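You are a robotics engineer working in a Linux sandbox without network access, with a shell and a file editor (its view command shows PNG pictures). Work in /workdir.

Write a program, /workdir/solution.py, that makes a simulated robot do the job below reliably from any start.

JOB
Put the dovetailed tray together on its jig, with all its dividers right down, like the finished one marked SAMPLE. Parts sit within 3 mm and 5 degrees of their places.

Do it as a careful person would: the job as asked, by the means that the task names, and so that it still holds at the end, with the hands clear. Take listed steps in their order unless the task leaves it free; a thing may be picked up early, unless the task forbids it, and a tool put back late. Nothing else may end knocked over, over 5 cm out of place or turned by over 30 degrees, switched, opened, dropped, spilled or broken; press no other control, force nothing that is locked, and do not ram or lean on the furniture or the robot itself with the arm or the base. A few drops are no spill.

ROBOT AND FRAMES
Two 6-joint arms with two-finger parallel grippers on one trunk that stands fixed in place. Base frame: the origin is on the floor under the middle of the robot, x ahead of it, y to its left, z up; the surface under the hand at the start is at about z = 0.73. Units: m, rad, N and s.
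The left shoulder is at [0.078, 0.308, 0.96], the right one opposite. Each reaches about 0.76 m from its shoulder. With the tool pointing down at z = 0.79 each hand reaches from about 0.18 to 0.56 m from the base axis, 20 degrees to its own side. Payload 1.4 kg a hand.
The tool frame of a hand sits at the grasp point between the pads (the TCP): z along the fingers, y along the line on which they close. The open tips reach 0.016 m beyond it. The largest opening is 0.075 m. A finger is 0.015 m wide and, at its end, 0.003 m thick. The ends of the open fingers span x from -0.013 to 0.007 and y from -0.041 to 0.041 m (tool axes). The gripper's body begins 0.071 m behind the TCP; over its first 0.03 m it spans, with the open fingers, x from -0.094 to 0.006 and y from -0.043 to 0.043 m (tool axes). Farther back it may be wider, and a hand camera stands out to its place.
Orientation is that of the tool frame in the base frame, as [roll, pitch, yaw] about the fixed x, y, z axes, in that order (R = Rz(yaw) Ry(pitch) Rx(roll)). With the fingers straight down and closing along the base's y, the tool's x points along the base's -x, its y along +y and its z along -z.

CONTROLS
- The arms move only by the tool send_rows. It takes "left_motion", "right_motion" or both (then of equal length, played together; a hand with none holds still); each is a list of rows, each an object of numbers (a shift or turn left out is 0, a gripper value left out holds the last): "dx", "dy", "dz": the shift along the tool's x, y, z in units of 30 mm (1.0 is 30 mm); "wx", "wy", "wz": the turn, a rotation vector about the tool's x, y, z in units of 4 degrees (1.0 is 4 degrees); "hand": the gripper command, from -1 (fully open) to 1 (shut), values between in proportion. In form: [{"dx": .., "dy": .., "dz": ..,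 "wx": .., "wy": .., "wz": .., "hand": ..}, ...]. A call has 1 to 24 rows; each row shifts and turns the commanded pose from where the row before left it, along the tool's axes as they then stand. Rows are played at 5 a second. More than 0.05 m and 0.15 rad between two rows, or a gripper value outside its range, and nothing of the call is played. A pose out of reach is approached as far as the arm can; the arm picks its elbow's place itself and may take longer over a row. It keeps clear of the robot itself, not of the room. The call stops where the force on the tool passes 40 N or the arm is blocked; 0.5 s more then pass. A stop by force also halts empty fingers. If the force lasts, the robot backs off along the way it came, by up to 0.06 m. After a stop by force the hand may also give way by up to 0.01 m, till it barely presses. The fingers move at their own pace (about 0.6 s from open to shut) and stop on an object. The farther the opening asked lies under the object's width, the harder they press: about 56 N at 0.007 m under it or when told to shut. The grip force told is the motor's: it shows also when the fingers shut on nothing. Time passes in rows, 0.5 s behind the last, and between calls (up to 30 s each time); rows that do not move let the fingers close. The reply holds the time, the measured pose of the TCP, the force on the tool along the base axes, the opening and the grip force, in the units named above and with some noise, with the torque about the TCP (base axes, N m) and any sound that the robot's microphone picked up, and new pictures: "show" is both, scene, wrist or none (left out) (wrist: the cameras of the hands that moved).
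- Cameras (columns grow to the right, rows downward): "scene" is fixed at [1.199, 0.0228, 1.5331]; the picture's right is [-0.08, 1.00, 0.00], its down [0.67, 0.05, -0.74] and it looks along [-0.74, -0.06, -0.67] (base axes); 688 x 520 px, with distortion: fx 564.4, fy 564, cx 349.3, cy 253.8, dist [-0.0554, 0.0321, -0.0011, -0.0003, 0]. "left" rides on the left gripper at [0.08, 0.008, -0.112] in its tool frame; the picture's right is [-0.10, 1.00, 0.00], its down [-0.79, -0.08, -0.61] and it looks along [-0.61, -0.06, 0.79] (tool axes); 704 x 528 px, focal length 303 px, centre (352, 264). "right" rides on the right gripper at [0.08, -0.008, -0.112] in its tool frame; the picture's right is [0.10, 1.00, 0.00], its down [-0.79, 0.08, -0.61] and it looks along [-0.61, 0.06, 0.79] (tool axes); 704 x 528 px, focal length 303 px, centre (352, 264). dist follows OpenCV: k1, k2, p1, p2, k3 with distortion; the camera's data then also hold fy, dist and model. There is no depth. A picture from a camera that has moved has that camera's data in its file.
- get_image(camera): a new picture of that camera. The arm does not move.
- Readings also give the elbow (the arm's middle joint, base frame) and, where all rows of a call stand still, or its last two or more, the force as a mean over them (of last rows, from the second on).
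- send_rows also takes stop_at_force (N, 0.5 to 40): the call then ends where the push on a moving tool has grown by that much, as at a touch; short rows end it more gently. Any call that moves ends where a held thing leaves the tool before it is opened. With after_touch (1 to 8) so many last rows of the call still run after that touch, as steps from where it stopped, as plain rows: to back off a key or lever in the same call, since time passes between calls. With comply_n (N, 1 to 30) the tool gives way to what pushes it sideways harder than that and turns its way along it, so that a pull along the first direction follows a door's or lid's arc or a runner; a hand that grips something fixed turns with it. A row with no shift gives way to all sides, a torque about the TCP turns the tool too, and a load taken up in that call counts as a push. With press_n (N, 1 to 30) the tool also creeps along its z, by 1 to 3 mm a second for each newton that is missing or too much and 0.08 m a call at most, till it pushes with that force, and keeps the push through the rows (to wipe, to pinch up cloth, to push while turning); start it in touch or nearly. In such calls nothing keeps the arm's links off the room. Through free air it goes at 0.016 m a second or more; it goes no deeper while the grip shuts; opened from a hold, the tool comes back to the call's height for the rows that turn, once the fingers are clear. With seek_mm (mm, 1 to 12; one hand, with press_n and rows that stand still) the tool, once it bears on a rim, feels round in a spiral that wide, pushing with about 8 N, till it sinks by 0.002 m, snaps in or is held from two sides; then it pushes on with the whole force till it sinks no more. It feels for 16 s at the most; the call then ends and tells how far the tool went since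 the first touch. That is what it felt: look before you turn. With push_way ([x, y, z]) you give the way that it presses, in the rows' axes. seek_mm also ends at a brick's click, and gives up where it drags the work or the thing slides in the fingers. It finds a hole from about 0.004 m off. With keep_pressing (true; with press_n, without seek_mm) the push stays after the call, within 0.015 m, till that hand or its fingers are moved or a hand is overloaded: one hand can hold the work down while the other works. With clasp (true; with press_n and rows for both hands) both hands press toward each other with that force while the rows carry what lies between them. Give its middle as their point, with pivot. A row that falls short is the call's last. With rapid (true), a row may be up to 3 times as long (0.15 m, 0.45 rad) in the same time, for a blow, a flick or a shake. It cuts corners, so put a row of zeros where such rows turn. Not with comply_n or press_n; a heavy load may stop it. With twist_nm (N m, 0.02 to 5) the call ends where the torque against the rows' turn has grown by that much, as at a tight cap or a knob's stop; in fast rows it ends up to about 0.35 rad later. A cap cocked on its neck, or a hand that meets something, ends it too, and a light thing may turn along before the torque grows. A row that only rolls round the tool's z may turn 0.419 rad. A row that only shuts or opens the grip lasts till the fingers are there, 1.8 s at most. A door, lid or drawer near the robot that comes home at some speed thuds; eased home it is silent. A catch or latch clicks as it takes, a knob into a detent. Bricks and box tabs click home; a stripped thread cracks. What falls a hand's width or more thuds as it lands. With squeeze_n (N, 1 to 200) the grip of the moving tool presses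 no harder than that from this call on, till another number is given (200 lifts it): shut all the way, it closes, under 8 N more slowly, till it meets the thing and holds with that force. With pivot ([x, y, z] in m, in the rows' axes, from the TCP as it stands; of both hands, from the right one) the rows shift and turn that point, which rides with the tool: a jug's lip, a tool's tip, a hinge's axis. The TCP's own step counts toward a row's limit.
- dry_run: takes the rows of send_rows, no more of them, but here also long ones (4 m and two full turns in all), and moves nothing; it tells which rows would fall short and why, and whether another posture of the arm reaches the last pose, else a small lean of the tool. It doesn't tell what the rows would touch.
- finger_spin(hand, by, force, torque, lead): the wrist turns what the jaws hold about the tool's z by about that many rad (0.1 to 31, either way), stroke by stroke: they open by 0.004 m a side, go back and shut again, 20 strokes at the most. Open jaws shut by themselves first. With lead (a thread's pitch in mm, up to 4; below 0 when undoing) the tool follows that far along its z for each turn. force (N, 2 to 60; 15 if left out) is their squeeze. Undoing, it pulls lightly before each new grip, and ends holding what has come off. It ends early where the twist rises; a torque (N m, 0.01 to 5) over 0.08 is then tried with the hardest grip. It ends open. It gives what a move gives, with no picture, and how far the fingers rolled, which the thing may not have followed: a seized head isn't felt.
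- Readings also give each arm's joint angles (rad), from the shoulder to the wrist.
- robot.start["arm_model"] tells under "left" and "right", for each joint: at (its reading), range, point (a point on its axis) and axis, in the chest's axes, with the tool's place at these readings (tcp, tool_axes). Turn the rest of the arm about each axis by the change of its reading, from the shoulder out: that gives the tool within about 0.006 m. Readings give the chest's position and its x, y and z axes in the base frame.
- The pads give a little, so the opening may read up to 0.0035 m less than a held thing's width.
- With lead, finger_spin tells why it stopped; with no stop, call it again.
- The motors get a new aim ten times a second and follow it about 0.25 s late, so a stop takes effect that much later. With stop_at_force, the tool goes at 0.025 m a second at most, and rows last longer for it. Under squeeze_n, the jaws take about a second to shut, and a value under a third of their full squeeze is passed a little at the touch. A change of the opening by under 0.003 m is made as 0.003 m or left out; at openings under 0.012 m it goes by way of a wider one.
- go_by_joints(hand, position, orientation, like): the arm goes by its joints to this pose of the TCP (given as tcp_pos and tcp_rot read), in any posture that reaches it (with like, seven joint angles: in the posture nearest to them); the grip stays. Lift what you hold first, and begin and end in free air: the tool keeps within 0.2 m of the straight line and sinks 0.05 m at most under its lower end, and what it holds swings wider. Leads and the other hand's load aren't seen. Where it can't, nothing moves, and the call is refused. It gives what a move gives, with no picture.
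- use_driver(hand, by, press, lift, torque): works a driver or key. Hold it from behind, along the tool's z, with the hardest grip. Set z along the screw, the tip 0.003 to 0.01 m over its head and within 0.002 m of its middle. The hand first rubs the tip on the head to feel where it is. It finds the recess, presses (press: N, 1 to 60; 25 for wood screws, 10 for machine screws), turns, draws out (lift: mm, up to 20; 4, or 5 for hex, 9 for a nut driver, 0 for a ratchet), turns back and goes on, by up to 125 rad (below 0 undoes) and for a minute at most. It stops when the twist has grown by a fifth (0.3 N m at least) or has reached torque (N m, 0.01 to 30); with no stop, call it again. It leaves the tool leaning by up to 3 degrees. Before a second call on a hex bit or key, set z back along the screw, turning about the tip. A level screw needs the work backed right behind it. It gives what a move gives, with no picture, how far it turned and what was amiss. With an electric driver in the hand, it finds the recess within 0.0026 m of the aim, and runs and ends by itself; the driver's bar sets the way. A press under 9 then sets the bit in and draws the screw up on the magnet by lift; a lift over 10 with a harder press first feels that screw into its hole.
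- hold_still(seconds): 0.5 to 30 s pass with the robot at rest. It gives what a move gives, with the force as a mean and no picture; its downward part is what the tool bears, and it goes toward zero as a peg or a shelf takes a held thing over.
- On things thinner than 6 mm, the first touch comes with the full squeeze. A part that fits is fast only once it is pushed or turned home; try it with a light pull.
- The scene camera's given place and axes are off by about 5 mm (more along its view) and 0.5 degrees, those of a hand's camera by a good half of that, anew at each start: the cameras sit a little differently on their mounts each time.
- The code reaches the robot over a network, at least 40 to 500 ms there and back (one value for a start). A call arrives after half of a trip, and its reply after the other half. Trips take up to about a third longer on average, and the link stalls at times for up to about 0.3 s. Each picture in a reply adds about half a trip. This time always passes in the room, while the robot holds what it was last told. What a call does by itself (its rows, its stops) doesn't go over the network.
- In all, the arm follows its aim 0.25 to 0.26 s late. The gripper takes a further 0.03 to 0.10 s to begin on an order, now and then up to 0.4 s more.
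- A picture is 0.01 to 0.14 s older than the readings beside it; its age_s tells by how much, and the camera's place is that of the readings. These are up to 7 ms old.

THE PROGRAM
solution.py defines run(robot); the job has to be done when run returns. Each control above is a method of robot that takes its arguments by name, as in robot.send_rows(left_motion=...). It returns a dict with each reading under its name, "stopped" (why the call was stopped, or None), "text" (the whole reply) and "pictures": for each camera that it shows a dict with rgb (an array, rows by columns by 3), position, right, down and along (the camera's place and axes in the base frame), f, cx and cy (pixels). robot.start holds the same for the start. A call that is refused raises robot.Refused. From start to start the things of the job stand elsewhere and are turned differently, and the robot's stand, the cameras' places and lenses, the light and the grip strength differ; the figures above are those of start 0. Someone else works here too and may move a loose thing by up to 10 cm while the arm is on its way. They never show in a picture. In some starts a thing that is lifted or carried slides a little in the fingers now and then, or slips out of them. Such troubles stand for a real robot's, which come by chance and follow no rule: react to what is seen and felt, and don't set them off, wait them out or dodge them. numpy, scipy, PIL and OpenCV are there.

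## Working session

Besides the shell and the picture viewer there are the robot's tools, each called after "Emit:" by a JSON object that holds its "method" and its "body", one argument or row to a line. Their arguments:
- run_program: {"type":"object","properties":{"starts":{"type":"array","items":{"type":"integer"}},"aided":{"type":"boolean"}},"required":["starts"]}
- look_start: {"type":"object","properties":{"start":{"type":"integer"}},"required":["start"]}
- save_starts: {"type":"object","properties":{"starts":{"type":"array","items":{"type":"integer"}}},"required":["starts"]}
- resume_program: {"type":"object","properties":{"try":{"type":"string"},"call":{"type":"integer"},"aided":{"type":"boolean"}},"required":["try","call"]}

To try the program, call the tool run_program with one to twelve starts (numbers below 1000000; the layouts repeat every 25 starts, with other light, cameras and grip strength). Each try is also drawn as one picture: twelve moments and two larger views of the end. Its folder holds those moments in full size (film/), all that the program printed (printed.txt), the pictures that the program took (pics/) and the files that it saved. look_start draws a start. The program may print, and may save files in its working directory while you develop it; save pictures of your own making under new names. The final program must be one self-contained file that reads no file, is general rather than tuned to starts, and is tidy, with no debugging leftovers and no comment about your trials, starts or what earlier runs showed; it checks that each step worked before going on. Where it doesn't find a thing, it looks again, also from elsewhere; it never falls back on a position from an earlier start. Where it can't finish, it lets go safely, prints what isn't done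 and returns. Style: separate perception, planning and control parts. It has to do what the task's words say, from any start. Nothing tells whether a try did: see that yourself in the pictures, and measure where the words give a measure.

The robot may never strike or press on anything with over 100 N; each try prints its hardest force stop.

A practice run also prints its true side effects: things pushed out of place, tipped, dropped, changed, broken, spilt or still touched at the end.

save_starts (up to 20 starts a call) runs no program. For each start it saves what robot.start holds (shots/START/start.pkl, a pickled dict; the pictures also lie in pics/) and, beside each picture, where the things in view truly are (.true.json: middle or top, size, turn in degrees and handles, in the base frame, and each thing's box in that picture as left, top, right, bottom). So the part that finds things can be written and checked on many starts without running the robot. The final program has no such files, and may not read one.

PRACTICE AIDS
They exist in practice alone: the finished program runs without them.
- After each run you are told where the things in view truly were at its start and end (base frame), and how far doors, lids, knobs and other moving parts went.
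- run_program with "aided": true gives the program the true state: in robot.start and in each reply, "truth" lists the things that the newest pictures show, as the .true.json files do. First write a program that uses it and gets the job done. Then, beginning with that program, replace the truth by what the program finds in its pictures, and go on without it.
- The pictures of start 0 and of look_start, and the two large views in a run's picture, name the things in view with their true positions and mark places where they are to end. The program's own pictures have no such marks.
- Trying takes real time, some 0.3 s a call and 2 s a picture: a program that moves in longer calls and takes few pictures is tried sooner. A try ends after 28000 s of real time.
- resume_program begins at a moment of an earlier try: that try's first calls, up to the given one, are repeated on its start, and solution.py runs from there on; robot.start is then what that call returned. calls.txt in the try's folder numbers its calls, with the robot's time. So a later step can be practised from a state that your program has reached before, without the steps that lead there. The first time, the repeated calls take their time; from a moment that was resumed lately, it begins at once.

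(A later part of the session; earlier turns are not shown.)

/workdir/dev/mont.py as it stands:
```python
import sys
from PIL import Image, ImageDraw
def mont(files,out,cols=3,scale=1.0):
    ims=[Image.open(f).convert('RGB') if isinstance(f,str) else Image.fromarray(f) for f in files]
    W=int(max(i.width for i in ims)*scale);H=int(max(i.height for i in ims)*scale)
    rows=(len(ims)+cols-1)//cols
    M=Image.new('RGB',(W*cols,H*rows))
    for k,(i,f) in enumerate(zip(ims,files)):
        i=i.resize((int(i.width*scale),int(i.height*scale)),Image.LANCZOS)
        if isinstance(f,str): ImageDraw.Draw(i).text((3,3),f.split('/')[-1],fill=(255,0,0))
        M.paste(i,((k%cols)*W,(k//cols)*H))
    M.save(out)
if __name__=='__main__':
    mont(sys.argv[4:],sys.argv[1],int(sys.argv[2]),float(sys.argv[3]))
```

```bash
cd /workdir && cat src/g_arm.py src/h_skills.py
```

```text
from f_plan import *


# ============================================================================
# Control: moving a soft arm whose joints stick
# ============================================================================

STIFFNESS = np.array([60.0, 52.0, 50.0, 4.5, 5.5, 5.5])         # N m per rad
FRICTION = np.array([7.5, 24.0, 11.0, 13.0, 12.0, 11.0]) * 1e-3  # how far a joint's aim has to lead it (rad)
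SCATTER = np.array([1.8, 4.5, 6.0, 4.0, 2.5, 2.5]) * 1e-3        # how far a joint tends to miss (rad)
BACKLASH = np.array([3.0, 0.8, 0.3, 1.5, 1.4, 0.7]) * 1e-3       # how far a motor turns before its joint does (rad)
OPEN = 0.075


class Interrupted(Exception):
    """A move ended before its last row."""


class Friction:
    """Learns the middle and the half width of the band within which each joint stays put."""

    def __init__(self):
        self.band = np.column_stack([np.zeros(6), FRICTION])
        self.variance = np.array([np.diag([0.6 * f + 0.002, 0.35 * f]) ** 2 for f in FRICTION])

    def lead(self, way):
        return self.band[:, 0] + way * self.band[:, 1]

    def learn(self, way, lag, travel):
        for joint, usual in enumerate(FRICTION):
            self.variance[joint] += np.diag([(0.1 + 0.4 * min(travel, 1)) * usual, 0.04 * usual]) ** 2
            if way[joint]:
                sense, variance = np.array([1, way[joint]]), self.variance[joint]
                doubt = sense @ variance @ sense + SCATTER[joint] ** 2
                surprise = np.clip(lag[joint] - sense @ self.band[joint], -2.5 * doubt ** 0.5, 2.5 * doubt ** 0.5)
                self.band[joint] += variance @ sense / doubt * surprise
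                self.band[joint, 1] = np.clip(self.band[joint, 1], 0.4 * usual, 2 * usual)
                self.variance[joint] -= np.outer(variance @ sense, sense @ variance) / doubt


class Arm:
    """Drives one arm joint by joint, making up for its friction and its softness.

    A push is a list of (force in the base frame, point in the tool's frame) that the tool is to exert.
    """

    def __init__(self, robot, name):
        self.robot, self.name = robot, name
        self.kinematics = Kinematics(robot.start, name)
        self.calibration = Calibration(self.kinematics)
        self.friction = Friction()
        self.burden = []
        self.urge = np.zeros(6)
        self.q = self.aim = self.kinematics.read(robot.start, name)
        self._take(robot.start)

    def _take(self, reply):
        self.reply = reply
        self.motors = self.kinematics.read(reply, self.name)
        self.q = np.clip(self.q, self.motors - BACKLASH, self.motors + BACKLASH)
        self.opening = reply[self.name + "_grip_width"]

    @property
    def tool(self):
        return self.calibration.forward(self.q)

    def _strain(self, q, push=()):
        """How far the aims have to lie beyond the joints to bear the load and to exert a push."""
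        tool, points, axes = self.kinematics.chain(q)
        torque = sum(np.cross(axes, apply(tool, point) - points) @ force for force, point in [*self.burden, *push])
        return torque / STIFFNESS

    def aim_for(self, q, way=0, push=()):
        return q + self.friction.lead(way) + self._strain(q, push)

    def jump(self, q):
        """Goes through free air by an absolute command, so that the rows start from a known aim again."""
        target = self.kinematics.forward(q)
        self._take(self.robot.go_by_joints(hand=self.name, position=target[:3, 3].tolist(),
                                           orientation=Rotation.from_matrix(target[:3, :3]).as_euler("xyz").tolist()))
        self.aim = q

    def play(self, aims, opening=None):
        """Sends joint aims as rows."""
        rows, last = [], self.kinematics.forward(self.aim)
        for aim in aims:
            aim = np.clip(aim, *self.kinematics.limits.T)
            aim[ELBOW] = max(aim[ELBOW], self.kinematics.straight + 0.1)
            step = offset(last, self.kinematics.forward(aim))
            count = int(max(np.linalg.norm(step[:3]) / 0.045, np.linalg.norm(step[3:]) / 0.135)) + 1
            for q in np.linspace(self.aim, aim, count + 1)[1:]:
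                target = self.kinematics.forward(q)
                step, last = offset(last, target) / spread(30, 4), target
                rows.append(dict(zip(("dx", "dy", "dz", "wx", "wy", "wz"), step.tolist())))
                if opening is not None:
                    rows[-1]["hand"] = float(np.clip(1 - 2 * opening / OPEN, -1, 1))
            self.aim = aim
        for first in range(0, len(rows), 24):
            self._take(self.robot.send_rows(**{self.name + "_motion": rows[first:first + 24]}))
            dev.log("play", self.name, self.aim.copy(), self.q.copy(), {k: v for k, v in self.reply.items() if k != "pictures"})  #DEV
            if self.reply["stopped"]:
                dev.say("STOPPED", first, len(rows), self.reply["stopped"])  #DEV
                self.aim = self.motors
                raise Interrupted(self.reply["stopped"])

    def picture(self):
        reply = self.robot.get_image(camera=self.name)
        if self.name + "_joint angles" in reply:
            self._take(reply)
        return reply["pictures"][self.name]

    def grip(self, opening):
        """Lets the joints come to rest, then moves the fingers."""
        self.play([self.aim_for(self.q)] * 2)
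        self.play([self.aim] * 4, opening)

    def follow(self, path, opening=None, free=True, push=()):
        """Moves along a list of joint angles, one row each. A move that may touch something teaches nothing."""
        start, aims = self.q, []
        way, anchor = np.zeros(6), self.q.copy()
        for i, q in enumerate(path):
            ahead = path[min(i + 1, len(path) - 1)]
            moving = np.abs(ahead - anchor) > 0.6 * SCATTER
            way = np.where(moving, np.sign(ahead - anchor), way)
            anchor = np.where(moving, q, anchor)
            aims.append(self.aim_for(q, way, push))
        self.play(aims + aims[-1:], opening)
        self.urge = np.zeros(6)
        if free:
            moved = np.abs(self.q - start)
            self.friction.learn(way * (moved > 2 * SCATTER), self.aim - self.q - self._strain(self.q), moved.max())
        dev.say(f"  follow {self.name} n={len(path)} miss {dev.mr(self.q - path[-1])} F {self.reply[self.name + '_wrist_force']} mid {dev.mr(self.friction.band[:, 0])} half {dev.mr(self.friction.band[:, 1])}")  #DEV

    def step(self, change, free=True, push=(), rows=1):
        """Moves some joints by small angles and lets the others rest; a joint that has stuck is urged on harder."""
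        way, before = np.sign(change), self.q
        self.urge *= self.urge * way > 0
        aim = self.aim_for(self.q + change, 0.9 * way, push) + self.urge
        self.play([*np.linspace(self.aim, aim, rows + 1)[1:], aim])
        stuck = (self.q - before) * way < np.minimum(0.3 * np.abs(change), 0.001)
        self.urge = np.where(stuck, self.urge + way * SCATTER, 0 if free else self.urge)
        if free:
            self.friction.learn(way, self.aim - self.q - self._strain(self.q), 0.0)
        dev.say(f"    step {dev.vec(change, [1000] * 6)} got {dev.vec(self.q - before, [1000] * 6)} urge {dev.mr(self.urge)} mid {dev.mr(self.friction.band[:, 0])} half {dev.mr(self.friction.band[:, 1])}")  #DEV

    def line_to(self, goal, pace=8 * MM):
        """Joint angles along the straight line to given ones."""
        a, b = self.kinematics.forward(self.q), self.kinematics.forward(goal)
        gap = offset(a, b)
        count = int(max(np.linalg.norm(gap[:3]), 0.2 * np.linalg.norm(gap[3:])) / pace) + 1
        path = [self.kinematics.inverse(blend(a, b, (i + 1) / count)) for i in range(count - 1)]
        return [q for q in path if q is not None] + [goal]

    def arc_to(self, goal, solids, height):
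        """Joint angles that ease to given ones, raised at the shoulder where the tool's solids would pass too low."""
        span = np.abs(goal - self.q) * (16, 16, 12, 12, 12, 11)
        shares = np.linspace(0, 1, int(span.max()) + 3)[1:-1]
        path = []
        for share in (1 - np.cos(shares * math.pi)) / 4 + shares / 2:
            q = self.q + share * (goal - self.q)
            tool = self.calibration.forward(q)
            lacking = height - lowest([(shape, tool @ place) for shape, place in solids])
            q[SHOULDER] += max(0.0, lacking) / self.kinematics.jacobian(q)[2, SHOULDER]
            path.append(q)
        return path + [goal]

    def correction(self, error_of, joints=range(6)):
        """Joint changes that best undo an error, a function of the tool's pose that is given in tolerances.

        Each joint that moves adds its scatter, so the fewest and steadiest joints are used.
        """
        tool = self.tool
        error = error_of(tool)
        effect = np.array([error_of(pose(tool[:3, 3] + c[:3], turn(c[3:]) @ tool[:3, :3])) - error
                           for c in self.kinematics.jacobian(self.q).T * 1e-3]).T / 1e-3
        leverage = (effect ** 2).sum(0)
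        noise, doubt = leverage * SCATTER ** 2, leverage * 0.2 ** 2 + 1 / 0.05 ** 2
        best = (math.inf, np.zeros(6))
        for size in range(1, len(joints) + 1):
            for used in map(list, itertools.combinations(joints, size)):
                part = effect[:, used]
                change = np.linalg.solve(part.T @ part + np.diag(doubt[used]), -part.T @ error)
                cost = ((error + part @ change) ** 2).sum() + 0.3 * noise[used].sum() + doubt[used] @ change ** 2
                if cost < best[0]:
                    best = (cost, np.zeros(6))
                    best[1][used] = change
        return best[1]
from g_arm import *


# ============================================================================
# Control: the steps of the job
# ============================================================================

HOVER = 6 * MM


class Failed(Exception):
    """A step didn't work."""


class Assembler:
    def __init__(self, robot):
        self.robot = robot
        self.world = World(robot.start)
        self.arms = {name: Arm(robot, name) for name in HANDS}
        self.planner = Planner(self.world, {name: arm.calibration for name, arm in self.arms.items()})
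        self.parked = dict.fromkeys(HANDS, False)

    # ---- seeing -------------------------------------------------------------

    def update_hands(self):
        for name, arm in self.arms.items():
            self.world.hands[name].move(arm.tool, arm.opening)

    def look(self, arm):
        """Takes a picture with an arm's camera and learns from it where the hand and the parts are."""
        picture, hand = arm.picture(), self.world.hands[arm.name]
        self.update_hands()
        before = arm.tool  #DEV
        evidence = self.world.track(arm.name, picture)
        if evidence:
            arm.calibration.add(arm.q, hand.tool.world)
            held = f" held {evidence.support(hand.held):.2f}/{evidence.amount(hand.held):.0f} {dev.vec(offset(self.picked, hand.held.local))} off {dev.vec(offset(between_pads(hand.held.local), hand.held.local))}" if hand.held else ""  #DEV
            dev.say(f"  pic {dev.N} t={arm.reply['clock']:.0f} {evidence.support(*self.world.resting()):.2f}/{evidence.amount(*self.world.resting()):.0f} surprise {dev.vec(offset(before, hand.tool.world))}{held}")  #DEV
            dev.log("look", arm.name, arm.q.copy(), hand.tool.world, dev.N)  #DEV
        return evidence

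    # ---- free moves ---------------------------------------------------------

    def load(self, arm):
        """The solids of a hand and of what it holds, in the tool's frame."""
        held = self.world.hands[arm.name].held
        return gripper_solids(np.eye(4), arm.opening) + ([(held.shape, held.local)] if held else [])

    def raised(self, arm, tool):
        """The pose straight above one at which the hand and its load clear everything on the jig."""
        low = lowest([(shape, tool @ place) for shape, place in self.load(arm)])
        return shift(z=max(0.0, self.world.jig.world[2, 3] + TRAVEL_HEIGHT - low)) @ tool

    def joints_for(self, arm, tool):
        near = arm.kinematics.inverse(tool)
        q = arm.calibration.inverse(tool, arm.q if near is None else near)
        if arm.kinematics.margin(q) < 0:
            raise Failed("a pose is out of reach")
        return q

    def slide(self, arm, tool, pace=8 * MM, free=True):
        arm.follow(arm.line_to(self.joints_for(arm, tool), pace), free=free)

    def travel(self, arm, tool, opening=None):
        for other in self.arms.values():
            if other is not arm:
                self.park(other)
        self.parked[arm.name] = False
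        self._swing(arm, self.joints_for(arm, tool), opening)

    def _swing(self, arm, goal, opening=None):
        height = self.world.jig.world[2, 3] + TRAVEL_HEIGHT
        arm.follow(arm.arc_to(goal, self.load(arm), height), opening)

    def home(self, arm):
        return arm.kinematics.inverse(shift(0.3, 0.42 if arm.name == "left" else -0.42, 0.9) @ spin(y=math.pi))

    def park(self, arm):
        if not self.parked[arm.name]:
            self._swing(arm, self.home(arm))
            self.parked[arm.name] = True

    # ---- fine moves ---------------------------------------------------------

    def steer(self, arm, error_of, rounds=4):
        """Steps the joints until an error, a function of the tool's pose given in tolerances, is within one."""
        for _ in range(rounds):
            error = error_of(arm.tool)
            dev.say(f"    err {dev.vec(error, [1] * 9)}")  #DEV
            if np.abs(error).max() < 0.8:
                return
            arm.step(arm.correction(error_of))

    def align(self, arm, error_of, looks=6):
        """Steers and looks by turns; True once a picture shows the error within its tolerances."""
        for _ in range(looks):
            if self.look(arm) and np.abs(error_of(arm.tool)).max() < 1:
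                dev.say(f"    aligned {dev.vec(error_of(arm.tool), [1] * 9)}")  #DEV
                return True
            self.steer(arm, error_of)
        return False

    # ---- steps --------------------------------------------------------------

    def prepare(self):
        for arm in self.arms.values():
            arm.jump(self.home(arm))
            self.parked[arm.name] = True
        if not self.world.find_jig(self.robot.get_image(camera="scene")["pictures"]["scene"], self.world.scene_camera, spread(5, 0.5)):
            raise Failed("the jig isn't to be seen")
        dev.say("jig", self.world.jig.local[:3, 3], heading(self.world.jig.local))  #DEV
        for arm in self.arms.values():
            hand = self.world.hands[arm.name]
            self._swing(arm, arm.kinematics.inverse(shift(0.27, 0.3 if arm.name == "left" else -0.3, 0.84) @ spin(y=math.pi + 10 * DEG)), 0.04)
            picture = arm.picture()
            self.update_hands()
            self.world.learn_mount(arm.name, picture)
            dev.say("mount", arm.name, dev.vec(offset(hand.nominal, hand.tool.local)))  #DEV
            side = 1 if arm.name == "left" else -1
            for y, yaw, tilt in ((0.2, -20, 20), (0.1, 30, 10)):
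                place = self.world.jig.world @ shift(-0.08, side * y, 0.13)
                self.travel(arm, pose(place[:3, 3]) @ spin(z=side * yaw * DEG) @ spin(y=math.pi - tilt * DEG))
                self.look(arm)
            self.park(arm)

    def pick(self, arm, part, grasp):
        hand = self.world.hands[arm.name]
        opening = part.kind.thickness + JAW_ROOM
        self.travel(arm, self.raised(arm, part.world @ grasp.tool), opening)
        self.look(arm)
        self.slide(arm, shift(z=32 * MM) @ part.world @ grasp.tool)

        def error_at(lift, tolerance):
            def error_of(tool):
                upright = pose(part.world[:3, 3]) @ spin(z=heading(part.world)) if part.world[2, 2] > 0.99 else part.world
                return offset(shift(z=lift) @ upright @ grasp.tool, tool) / tolerance
            return error_of

        self.align(arm, error_at(32 * MM, spread((5, 4, 7), (2, 3, 2))), 3)
        self.slide(arm, part.world @ grasp.tool)
        self.align(arm, error_at(0.0, spread((2.5, 2, 2.5), (1.5, 2, 1.2))), 3)
        part.attach(hand.tool)
        arm.grip(0.0)
        dev.say(f"  gripped {arm.opening * 1000:.1f} {arm.reply[arm.name + '_finger_force']}")  #DEV
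        part.local = between_pads(part.local)
        self.picked = part.local  #DEV
        hand.held = part
        self.look(arm)
        arm.burden = [(np.array([0, 0, part.kind.weight]), self.middle(part))]
        self.slide(arm, self.raised(arm, arm.tool), free=False)
        self.look(arm)

    @staticmethod
    def middle(part):
        return apply(part.local, (0, 0, part.kind.height / 2))

    @staticmethod
    def misfit(part, stop, tool):
        """Six-vector from the place of a held part's foot at a stop to where it is."""
        foot = shift(z=part.shape.low[2])
        return offset(stop.pose @ foot, tool @ part.local @ foot @ spin(x=-stop.lean))

    def land(self, arm, part, stop, sink, leeway):
        """Lowers a held part into the mouth of its seat, dragging it over the rim where it misses."""
        reach = part.kind.reach

        def hover():
            self.slide(arm, shift(z=sink + HOVER + 2 * MM) @ arrival(stop()._replace(short=0.0)) @ inverse(part.local), free=not attempt)

        def lateral(miss):
            return np.array([miss[0], miss[1] - miss[5] * reach, miss[1] + miss[5] * reach])

        def fall(tool):
            """How the foot shifts as the shoulder alone lowers it, per metre of height."""
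            motion = arm.kinematics.jacobian(arm.q, apply(tool @ part.local, (0, 0, 0)))[:3, SHOULDER]
            return stop().pose[:3, :3].T @ motion / motion[2], motion[2]

        def in_air(tool):
            miss = self.misfit(part, stop(), tool)
            height = miss[2] - sink
            miss[:3] -= fall(tool)[0] * height
            return np.r_[lateral(miss) / (1.2, 0.8, 0.8), miss[4] * reach / 2, (height - HOVER) / 5, miss[3] / DEG / 2000] / MM / leeway

        def on_rim(tool):
            miss = self.misfit(part, stop(), tool)
            return np.r_[lateral(miss) / (0.7, 0.3, 0.3), miss[4] * reach / 3, miss[3] / DEG / 2000] / MM

        attempt = steers = drags = stuck = 0
        before = np.full(3, math.inf)
        hover()
        for attempt in range(24):
            self.look(arm)
            miss = self.misfit(part, stop(), arm.tool)
            low, high = miss[2] - sink - abs(miss[4]) * reach, miss[2] - sink + abs(miss[4]) * reach
            dev.say(f"  land: lat {dev.vec(lateral(miss), [1000] * 3)} low {low * 1000:.1f} high {high * 1000:.1f} pitch {miss[4] / DEG:.1f} roll {miss[3] / DEG:.1f}")  #DEV
            if high < -3 * MM if sink else low < 0.7 * MM:
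                return
            down = -np.eye(6)[SHOULDER] / fall(arm.tool)[1]
            if low > 0.8 * MM:
                if np.abs(in_air(arm.tool)[:4]).max() > 1 + 0.25 * steers:
                    steers += 1
                    self.steer(arm, in_air)
                else:
                    arm.follow([arm.q + down * (high + 4 * MM) * share for share in (0.25, 0.5, 0.75, 1)], free=False)
            elif np.abs(lateral(miss)).max() > 4 * MM or drags > 7:
                steers = drags = stuck = 0
                hover()
            else:
                drags += 1
                stuck = stuck + 1 if np.abs(lateral(miss) - before).max() < 0.4 * MM else max(0, stuck - 1)
                before = lateral(miss)
                along, *across = np.clip(-lateral(miss) / (1.0, 0.5, 0.5) / MM, -1, 1) * (0.04 + 0.15 * stuck)
                push = [(stop().pose[:3, :3] @ (along, side, 0), apply(part.local, (sign * reach, 0, 0)))
                        for sign, side in zip((-1, 1), across)]
                arm.step(arm.correction(on_rim, (SWING, PITCH, ROLL, TWIST)) + down * (7 if high < -0.7 * MM else 4) * MM, False, push, rows=4)
        raise Failed("it doesn't go in")

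    def sink(self, arm, part, stop):
        for force in (0.0 if stop().short else 1.0, 2.5, 6.0):
            miss = self.misfit(part, stop(), arm.tool)
            if miss[2] + abs(miss[4]) * part.kind.reach < (stop().short + 3 * MM if stop().short else 1.2 * MM):
                break
            goal = self.joints_for(arm, shift(z=-1 * MM) @ arrival(stop()) @ inverse(part.local))
            arm.follow(arm.line_to(goal, 5 * MM), free=False, push=[(np.array([0, 0, -force]), self.middle(part))])
            self.look(arm)
            dev.say(f"  sunk {force} {dev.vec(self.misfit(part, stop(), arm.tool))}")  #DEV

    def place(self, arm, part, stop, sink, leeway):
        hand = self.world.hands[arm.name]
        self.travel(arm, self.raised(arm, shift(z=sink) @ arrival(stop()._replace(short=0.0)) @ inverse(part.local)))
        self.look(arm)
        self.land(arm, part, stop, sink, leeway)
        if sink:
            self.sink(arm, part, stop)
        arm.burden = []
        arm.grip(part.kind.thickness + JAW_ROOM * 0.7)
        hand.held = None
        if sink:
            part.leave(self.world.bottom, LEANING if part.kind is SIDE else SINKING, inverse(self.world.bottom.world) @ stop().pose)
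        else:
            part.leave(self.world.bottom, UNSURE)
        self.look(arm)
        dev.say(f"  released {dev.vec(offset(stop().pose, part.world))}")  #DEV
        self.slide(arm, self.raised(arm, arm.tool))
        self.look(arm)
        dev.say(f"  left {dev.vec(offset(stop().pose, part.world))}")  #DEV

    def fill(self, seat):
        route = self.planner.route(seat, [part for part in self.world.parts if part.kind is seat.kind and not part.seat])
        if not route:
            raise Failed("no route")
        part, legs = route
        for leg in legs:
            arm = self.arms[leg.hand]
            dev.say(f"== {seat.name} {leg.hand} cost {leg.cost:.1f} grasp {dev.vec(offset(np.eye(4), leg.grasp.tool))} lean {leg.stop.lean / DEG:.0f} short {leg.stop.short}")  #DEV
            self.pick(arm, part, leg.grasp)
            if leg is legs[-1]:
                flip = spin(z=0 if (inverse(leg.stop.pose) @ self.world.seat_pose(seat))[0, 0] > 0 else math.pi)
                self.place(arm, part, lambda: leg.stop._replace(pose=self.world.seat_pose(seat) @ flip), seat.kind.sink, 1)
                if np.abs(offset(seat.spot @ flip, part.local) / spread(2.5, 4)).max() > 1:
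                    raise Failed("not seated")
                part.leave(self.world.bottom, IN_SEAT, seat.spot)
                part.seat = seat
            else:
                self.place(arm, part, lambda: leg.stop, 0.0, 2.5)


def run(robot):
    dev.start(robot)  #DEV
    job = Assembler(robot)
    try:
        if not dev.restore(job, globals()):  #DEV
            job.prepare()
        for seat in SEATS:
            if job.world.seated(seat.name): continue  #DEV
            dev.save(job, globals(), SEATS.index(seat))  #DEV
            job.fill(seat)
            print(seat.name, "done")
        for arm in job.arms.values():
            job.park(arm)
    finally:
        dev.end()  #DEV
```

```bash
cd /workdir && cat dev/devlog.py dev/s.sh dev/v.py build.py; ls runs; ls runs/012_start0 | head -30
```

```text
import pickle,os,time,numpy as np
ON=False;N=0;LOG=[];SAVE=True;robot=None;T0=time.time();FIRST=0
def start(r):
    """On a resumed try, puts the original start back and returns the checkpoint."""
    global ON,robot,CK,NOW
    ON=True;robot=r;os.makedirs('dbg',exist_ok=True);CK=None
    if r.start['clock']>1:
        path=open('/workdir/dev/resume.txt').read().strip()
        NOW=r.start;CK=pickle.load(open(path,'rb'));r.start=pickle.load(open(os.path.dirname(path)+'/start.pkl','rb'))
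    pickle.dump(r.start,open('start.pkl','wb'))
def save(job,g,tag):
    w=job.world
    S=dict(tag=tag,jig=w.jig.local,bottom=w.bottom.local,scene=w.scene_camera.local,parked=dict(job.parked),
      parts=[(p.local,p.rest,[k for k in g if g[k] is p.play][0],p.seat and p.seat.name,p.parent is w.jig) for p in w.parts],
      hands={n:(h.tool.local,h.sightings) for n,h in w.hands.items()},
      arms={n:(a.aim,a.q,a.opening,a.friction.__dict__,{k:v for k,v in a.calibration.__dict__.items() if k!='kinematics'}) for n,a in job.arms.items()})
    pickle.dump(S,open(f'ck_{tag}.pkl','wb'));say(f'CHECKPOINT {tag} t={max(a.reply["clock"] for a in job.arms.values()):.1f} real={time.time()-T0:.0f}')
def restore(job,g):
    if not CK: return False
    w=job.world;w.jig.local=CK['jig'];w.bottom.local=CK['bottom'];w.scene_camera.local=CK['scene'];job.parked.update(CK['parked'])
    for p,(l,r,play,seat,onjig) in zip(w.parts,CK['parts']):
        p.parent=w.jig if onjig else w.bottom;p.local=l;p.rest=r;p.play=g[play];p.seat=next((s for s in g['SEATS'] if s.name==seat),None)
    for n,h in w.hands.items(): h.tool.local,h.sightings=CK['hands'][n]
    for n,a in job.arms.items():
        a.aim,a.q,a.opening,f,c=CK['arms'][n];a.friction.__dict__.update(f);a.calibration.__dict__.update(c)
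    job.update_hands();return True
def say(*a):
    if ON:
        with open('dev.txt','a') as f: print(*a,file=f)
def vec(v,k=(1000,1000,1000,57.3,57.3,57.3)): return '['+' '.join(f'{x*y:.1f}' for x,y in zip(v,k))+']'
def mr(v): return '['+' '.join(f'{x*1000:.0f}' for x in v)+']'
def log(*a):
    if ON: LOG.append(a)
def seen(name,view,ev,tag):
    global N
    if not ON: return
    import cv2
    from show import draw
    N+=1
    _,uv,_,_=view.locate(ev.outline.bodies,ev.outline.owner,ev.outline.points,ev.outline.tangents)
    pickle.dump((cv2.imencode('.jpg',view.rgb,[1,88])[1],uv.astype('f4'),ev.found),open(f'dbg/{N:03d}.pkl','wb'))
    if tag: say(f'  pic {N} {name} {tag} {ev.support(*ev.outline.bodies):.2f}')
def end():
    if ON: pickle.dump(LOG,open('log.pkl','wb'))
#!/bin/bash
# s.sh RUN N : last N key lines
grep -E "CHECK|==|land:|sunk|released|left \[|STOP|lost|!!" /workdir/runs/$1*/dev.txt | cut -c1-150 | sed 's/  land: lat//; s/pitch/p/; s/roll/r/' | tail -${2:-30}
"""v.py RUN cols scale n1 n2 ... -> pics/a.png"""
import sys,pickle,glob,cv2,numpy as np
from mont import mont
run=glob.glob(f'/workdir/runs/{sys.argv[1]}*')[0];s=float(sys.argv[3]);ims=[]
for n in sys.argv[4:]:
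    f=f'{run}/dbg/{int(n):03d}.pkl' if int(n)>0 else sorted(glob.glob(run+'/dbg/*.pkl'))[int(n)]
    j,uv,found=pickle.load(open(f,'rb'));im=cv2.imdecode(j,1)
    im=cv2.resize((255*(im/255.)**.75).astype('uint8'),None,fx=s,fy=s,interpolation=cv2.INTER_CUBIC)
    for (u,v),c in zip(uv,found): cv2.circle(im,(int(((u+.5)*s-.5)*8),int(((v+.5)*s-.5)*8)),6 if s>1.3 else 3,(0,255,0) if c else (255,0,0),-1,cv2.LINE_AA,3)
    cv2.putText(im,f[-7:-4],(4,16),0,.5,(255,0,0),1,cv2.LINE_AA);ims.append(im)
mont(ims,'/workdir/pics/a.png',int(sys.argv[2]))
import glob,re,sys
final='final' in sys.argv
out=[]
for f in sorted(glob.glob('/workdir/src/*.py')):
    t=open(f).read()
    t=re.sub(r'^from [a-z]_\w+ import \*\n\n\n','\n\n',t)
    if final: t=''.join(l for l in t.splitlines(True) if not l.rstrip().endswith('#DEV'))
    out.append(t)
open('/workdir/solution.py','w').write(''.join(out))
compile(''.join(out),'solution.py','exec');print(len(''.join(out).splitlines()),'lines')
003_start3
004_start3
005_start0
006_start0
006_start1
007_start3
008_start3
009_start3
010_start3
010_start5
011_start5
012_start0
012_start14
012_start2
012_start3
012_start6
012_start9
calls.txt
ck_0.pkl
ck_1.pkl
ck_2.pkl
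ck_3.pkl
ck_4.pkl
ck_5.pkl
dbg
dev.txt
film
film.png
log.pkl
pics
printed.txt
solution.py
start.pkl
```

```bash
cd /workdir && awk '/CHECKPOINT 5/{f=1} f' runs/012_start0/dev.txt | cut -c1-260 | head -90
```

```text
CHECKPOINT 5 t=319.2 real=703
== near long divider left cost 1.8 grasp [-46.5 0.0 29.3 0.0 145.0 0.0] lean 0 short 0.0
  follow right n=13 miss [-2 -12 -8 9 4 -4] F [5.0, -2.4, 0.3] mid [2 14 -11 5 -4 -0] half [6 30 13 12 12 10]
  follow left n=14 miss [-0 18 5 5 -4 -0] F [-6.8, 3.5, 1.5] mid [-1 -1 -6 -4 4 -0] half [6 26 12 14 13 12]
  pic 102 t=329 0.83/1026 surprise [-0.4 -0.4 -0.2 -0.1 0.1 0.1]
  follow left n=2 miss [-0 4 -7 8 7 3] F [-0.8, 1.4, 3.9] mid [-1 -4 -4 -7 0 -2] half [6 26 12 14 13 12]
  pic 103 t=330 0.82/1017 surprise [-0.2 -0.1 -0.3 0.0 -0.1 -0.1]
    aligned [-0.1 0.2 0.1 -0.3 0.0 0.0]
  follow left n=4 miss [0 1 -1 -5 0 -2] F [-0.3, -1.0, 3.3] mid [-1 -4 -3 -5 0 -2] half [6 26 12 14 13 12]
  pic 104 t=332 0.76/824 surprise [0.1 -0.2 -0.1 0.0 0.1 -0.0]
    aligned [-0.3 -0.3 0.1 -0.0 -0.1 0.1]
  gripped 5.0 56.5
  pic 105 t=335 0.77/757 surprise [-0.1 0.1 0.0 -0.0 -0.0 -0.0] held 0.66/64 [-0.7 0.0 0.1 0.1 0.1 0.0] off [0.0 0.0 0.0 0.1 0.0 0.0]
  follow left n=10 miss [0 -4 2 -13 0 -0] F [-0.7, 0.4, -4.5] mid [-1 -4 -3 -5 0 -2] half [6 26 12 14 13 12]
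  pic 106 t=338 0.88/933 surprise [0.5 0.5 0.5 -0.2 0.2 0.1] held 0.52/62 [-0.4 -0.0 0.0 -0.0 0.1 -0.1] off [0.0 -0.0 0.0 -0.0 0.0 -0.1]
  follow left n=15 miss [0 -13 18 -20 7 1] F [-14.2, 8.6, -2.2] mid [-1 7 -13 9 -5 -2] half [6 26 13 16 13 12]
  pic 107 t=343 0.72/829 surprise [-1.5 1.1 1.5 -0.2 0.0 -0.1] held 0.41/19 [-7.7 0.5 8.1 -0.5 17.8 -0.5] off [0.0 0.5 0.0 -0.4 0.0 -0.5]
  follow left n=8 miss [2 19 -21 18 -1 -3] F [9.6, -5.9, -2.7] mid [-3 -6 -3 -2 -4 -0] half [7 28 14 17 13 12]
  pic 108 t=347 0.73/530 surprise [-1.1 -0.2 0.7 0.1 -0.0 -0.1] held 0.29/25 [-25.5 0.6 7.4 -0.4 19.9 -0.5] off [0.0 0.6 0.0 -0.3 0.0 -0.6]
  land: lat [-14.4 -0.2 -1.7] low -6.7 high 1.5 pitch 2.4 roll -0.6
  follow left n=3 miss [-2 -4 0 -2 0 3] F [8.2, -3.6, -2.8] mid [-2 -4 -3 -1 -5 -1] half [7 28 14 17 13 12]
  pic 109 t=349 0.81/609 surprise [0.0 -0.0 0.4 -0.0 0.1 0.0] held 0.47/41 [-9.9 0.3 6.1 -0.3 7.3 -0.3] off [0.0 0.3 0.0 -0.3 0.0 -0.3]
  land: lat [14.9 0.1 2.3] low -7.7 high 35.5 pitch -12.6 roll 0.3
  follow left n=6 miss [-3 -8 8 -11 -14 -4] F [-9.5, 5.4, -0.6] mid [-2 -4 -3 -1 -5 -1] half [7 28 14 17 13 12]
  pic 110 t=353 0.69/792 surprise [-0.4 0.6 -0.5 -0.1 0.1 -0.2] held 0.46/73 [0.7 0.0 -0.5 0.1 -0.0 0.0] off [0.0 0.0 0.0 0.1 0.0 0.0]
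  land: lat [12.4 1.2 1.5] low -6.2 high 22.1 pitch -8.2 roll 0.7
  follow left n=4 miss [-2 -11 15 -12 -8 -4] F [-14.4, 8.4, -1.4] mid [-2 -4 -3 -1 -5 -1] half [7 28 14 17 13 12]
  pic 111 t=356 0.75/895 surprise [0.0 0.5 0.5 -0.1 -0.0 -0.0] held 0.31/70 [-0.0 -0.1 -0.3 0.1 0.0 0.1] off [0.0 -0.1 0.0 0.1 0.0 0.1]
  land: lat [0.1 0.7 0.6] low 9.9 high 11.7 pitch -0.5 roll 0.3
    err [-1.1 -1.9 -2.1 -0.4 1.0 0.1]
    step [0.0 10.0 0.0 -7.9 0.0 0.0] got [0.0 2.9 -1.7 -10.1 0.0 -0.1] urge [0 0 0 0 0 0] mid [-2 -2 -3 -0 -5 -1] half [7 29 14 17 13 12]
    err [0.1 1.0 0.7 -0.7 0.9 0.4]
    step [0.0 8.9 0.0 0.0 -2.8 3.1] got [0.0 0.5 0.1 -3.7 -2.9 1.9] urge [0 5 0 0 0 0] mid [-2 -0 -3 -0 -4 -1] half [7 30 14 17 13 12]
    err [0.8 1.2 1.1 -0.9 1.0 0.4]
    step [0.0 8.2 0.0 4.8 0.0 0.0] got [0.0 10.4 1.4 0.0 -0.3 -0.2] urge [0 0 0 4 0 0] mid [-2 -1 -3 1 -4 -1] half [7 30 14 17 13 12]
    err [0.7 1.0 0.8 -0.6 -0.3 0.1]
    step [0.0 0.0 0.0 3.8 0.0 0.0] got [0.0 7.3 -3.6 12.1 -0.2 0.0] urge [0 0 0 0 0 0] mid [-2 -1 -3 -1 -4 -1] half [7 30 14 17 13 12]
  pic 112 t=361 0.76/883 surprise [0.5 -0.5 0.7 0.1 0.0 -0.1] held 0.34/70 [-0.9 -0.1 0.0 0.0 0.4 0.1] off [0.0 -0.1 0.0 0.0 0.0 0.1]
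  land: lat [-1.1 -1.3 -1.6] low -0.2 high 0.3 pitch 0.1 roll -0.8
    step [0.0 7.1 0.0 -6.7 0.0 1.9] got [0.0 1.5 1.5 -17.9 0.0 2.2] urge [0 0 0 0 0 0] mid [-2 -1 -3 -1 -4 -1] half [7 30 14 17 13 12]
  pic 113 t=363 0.77/883 surprise [-1.1 0.8 -0.9 -0.1 -0.1 0.2] held 0.36/69 [0.4 -0.1 -0.4 0.3 -0.0 0.1] off [0.0 -0.1 0.0 0.3 0.0 0.1]
  land: lat [2.7 2.7 2.5] low -0.3 high 2.6 pitch -0.9 roll 0.4
    step [0.0 7.1 0.0 11.7 0.0 1.6] got [0.0 2.1 0.2 0.0 -0.7 2.5] urge [0 0 0 4 0 0] mid [-2 -1 -3 -1 -4 -1] half [7 30 14 17 13 12]
  pic 114 t=365 0.77/883 surprise [0.0 -0.1 -0.1 -0.0 0.0 -0.0] held 0.41/70 [0.2 -0.1 -0.4 0.2 -0.0 0.1] off [0.0 -0.1 0.0 0.2 0.0 0.1]
  land: lat [2.5 2.0 2.3] low -1.3 high 1.4 pitch -0.8 roll 0.1
    step [0.0 7.1 0.0 9.9 0.0 -1.6] got [0.0 5.9 -11.5 7.7 0.0 -0.5] urge [0 0 0 4 0 0] mid [-2 -1 -3 -1 -4 -1] half [7 30 14 17 13 12]
  pic 115 t=368 0.76/883 surprise [0.1 -0.3 -0.1 0.0 0.0 -0.1] held 0.39/69 [0.3 -0.1 -0.4 0.3 -0.0 0.1] off [0.0 -0.1 0.0 0.3 0.0 0.1]
  land: lat [2.6 2.0 2.2] low -1.3 high 1.0 pitch -0.7 roll -0.0
    step [0.0 7.1 0.0 9.6 0.0 0.0] got [0.0 0.2 1.4 3.3 -5.6 -1.6] urge [0 5 0 4 0 0] mid [-2 -1 -3 -1 -4 -1] half [7 30 14 17 13 12]
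  pic 116 t=370 0.76/883 surprise [-0.4 0.2 0.4 0.1 -0.0 0.0] held 0.43/70 [0.5 -0.1 -0.4 0.3 -0.1 0.1] off [0.0 -0.1 0.0 0.3 0.0 0.1]
  land: lat [3.3 0.8 -0.1] low -2.0 high 0.8 pitch -0.8 roll -0.4
    step [0.0 7.1 0.0 7.9 10.1 0.0] got [0.0 6.7 -11.9 9.3 0.0 -0.5] urge [0 5 0 4 2 0] mid [-2 -1 -3 -1 -4 -1] half [7 30 14 17 13 12]
  pic 117 t=372 0.75/895 surprise [-0.3 -0.0 -0.3 0.0 -0.0 0.0] held 0.31/49 [-19.6 0.3 -17.0 -0.3 18.5 -0.2] off [0.0 0.3 0.0 -0.3 0.0 -0.3]
  land: lat [-16.5 1.7 -0.8] low -48.1 high 12.8 pitch 17.8 roll -1.1
  follow left n=8 miss [-2 11 -19 19 -0 -7] F [11.7, -5.4, -1.2] mid [-2 -1 -3 -1 -4 -1] half [7 30 14 17 13 12]
  pic 118 t=376 0.79/758 surprise [-0.5 0.9 -0.1 0.2 -0.0 -0.0] held 0.45/50 [-19.4 0.1 -17.5 -0.4 18.6 -0.3] off [0.0 0.1 0.0 -0.3 0.0 -0.4]
  land: lat [-0.3 2.9 1.7] low 6.3 high 7.7 pitch 0.4 roll -0.4
    err [-1.0 1.6 0.1 0.3 0.2 -0.2]
    step [0.0 0.0 0.0 0.0 -1.7 9.2] got [0.0 0.0 2.0 -2.5 -1.2 6.7] urge [0 0 0 0 0 0] mid [-2 -1 -3 -1 -4 -1] half [7 30 14 17 13 12]
    err [-0.9 0.6 -0.1 0.3 0.1 -0.4]
    step [0.0 0.0 0.0 0.0 0.0 3.8] got [0.0 0.0 0.0 -0.1 0.0 1.1] urge [0 0 0 0 0 0] mid [-2 -1 -3 -1 -4 -0] half [7 30 14 17 13 12]
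    err [-0.8 0.5 -0.0 0.3 0.1 -0.4]
    step [0.0 0.0 0.0 0.0 0.0 2.9] got [0.0 0.0 0.0 0.0 0.0 0.1] urge [0 0 0 0 0 2] mid [-2 -1 -3 -1 -4 0] half [7 30 14 17 13 12]
    err [-0.8 0.5 -0.0 0.3 0.1 -0.4]
    step [0.0 0.0 0.0 0.0 0.0 2.8] got [0.0 0.0 0.0 -0.1 0.0 0.1] urge [0 0 0 0 0 5] mid [-2 -1 -3 -1 -4 2] half [7 30 14 17 13 13]
  pic 119 t=380 0.79/757 surprise [-0.2 0.2 -0.0 -0.1 -0.0 0.0] held 0.53/61 [2.6 -0.0 -6.8 0.3 2.4 0.1] off [0.0 -0.0 0.0 0.3 0.0 0.1]
  land: lat [17.4 1.3 2.8] low -3.2 high 51.0 pitch -15.9 roll -0.1
  follow left n=7 miss [-4 2 -3 -9 -10 -3] F [-1.7, 1.0, 0.0] mid [-2 -1 -3 -1 -4 2] half [7 30 14 17 13 13]
  pic 120 t=383 0.78/886 surprise [0.1 1.1 0.6 0.0 0.0 -0.1] held 0.33/61 [1.1 -0.2 -6.4 0.3 2.6 0.2] off [0.0 -0.2 0.0 0.3 0.0 0.2]
  land: lat [0.3 3.4 3.2] low 8.5 high 10.6 pitch -0.6 roll 0.2
    err [-0.8 1.7 1.5 -0.5 0.7 0.1]
    step [0.0 7.5 0.0 0.0 -6.6 4.9] got [0.0 8.9 2.0 0.0 -6.3 0.0] urge [0 0 0 0 0 2] mid [-2 -3 -3 -1 -3 3] half [7 29 14 17 13 13]
    err [-0.2 0.4 -0.4 -0.5 -0.3 -0.2]
  pic 121 t=385 0.78/896 surprise [-0.3 -0.1 -0.1 0.1 -0.1 -0.0] held 0.29/63 [-1.4 -0.1 -6.3 0.1 3.1 0.1] off [0.0 -0.1 0.0 0.1 0.0 0.1]
  land: lat [-2.0 1.2 0.2] low 4.6 high 5.0 pitch -0.1 roll -0.8
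    err [-2.2 0.2 -1.0 -0.1 -0.2 -0.4]
    step [2.7 0.0 0.0 -8.4 0.0 9.1] got [0.0 -0.3 -3.8 -3.8 -0.2 16.2] urge [2 0 0 0 0 0] mid [-1 -3 -3 -2 -3 1] half [7 29 14 17 13 13]
    err [-1.5 -0.3 1.6 -0.3 0.1 -0.5]
    step [2.3 0.0 0.0 0.0 0.0 -7.5] got [0.5 0.0 -1.4 0.0 0.0 -7.1] urge [4 0 0 0 0 0] mid [1 -3 -3 -2 -3 1] half [7 29 14 17 13 12]
    err [-1.2 0.8 1.1 -0.3 0.2 -0.3]
    step [0.0 2.6 0.0 0.0 -5.0 0.0] got [0.0 5.6 -0.6 -0.2 -5.9 -0.9] urge [0 0 0 0 0 0] mid [1 -7 -3 -2 -2 1] half [7 29 14 17 13 12]
    err [-0.4 0.2 -0.1 -0.4 -0.3 -0.5]
  pic 122 t=389 0.78/890 surprise [-0.4 0.6 0.2 -0.1 -0.1 0.1] held 0.43/22 [-5.6 0.5 -0.0 -0.5 20.9 -0.4] off [0.0 0.5 0.0 -0.4 0.0 -0.5]
  land: lat [-4.0 3.9 1.2] low -18.5 high 40.1 pitch 17.1 roll -1.4
  follow left n=8 miss [-0 -0 -4 8 1 -8] F [10.6, -5.3, -2.9] mid [1 -7 -3 -2 -2 1] half [7 29 14 17 13 12]
  pic 123 t=392 0.80/567 surprise [-0.2 0.3 0.4 0.0 0.0 0.1] held 0.26/24 [-4.7 0.4 -0.7 -0.3 21.0 -0.3] off [0.0 0.4 0.0 -0.2 0.0 -0.4]
  land: lat [1.3 0.7 0.6] low 7.9 high 8.7 pitch 0.2 roll 0.5
    err [0.3 -1.5 -1.6 0.2 0.5 0.3]
    step [0.0 2.7 0.0 0.0 5.6 -5.1] got [0.0 0.9 1.2 -6.7 -0.1 -2.2] urge [0 0 0 0 2 0] mid [1 -7 -3 -2 0 0] half [7 29 14 17 14 13]
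    err [0.6 -0.3 -0.8 0.1 0.4 0.4]
```

View /workdir/start0/pics/000_scene.png

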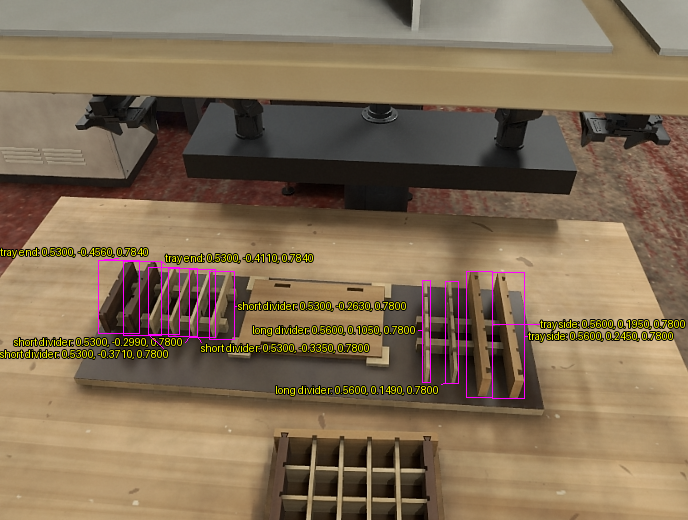

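```bash
cd /workdir && python dev/v.py 012_start0 2 1.2 106 107 111 117
```

```text
(no output)
```

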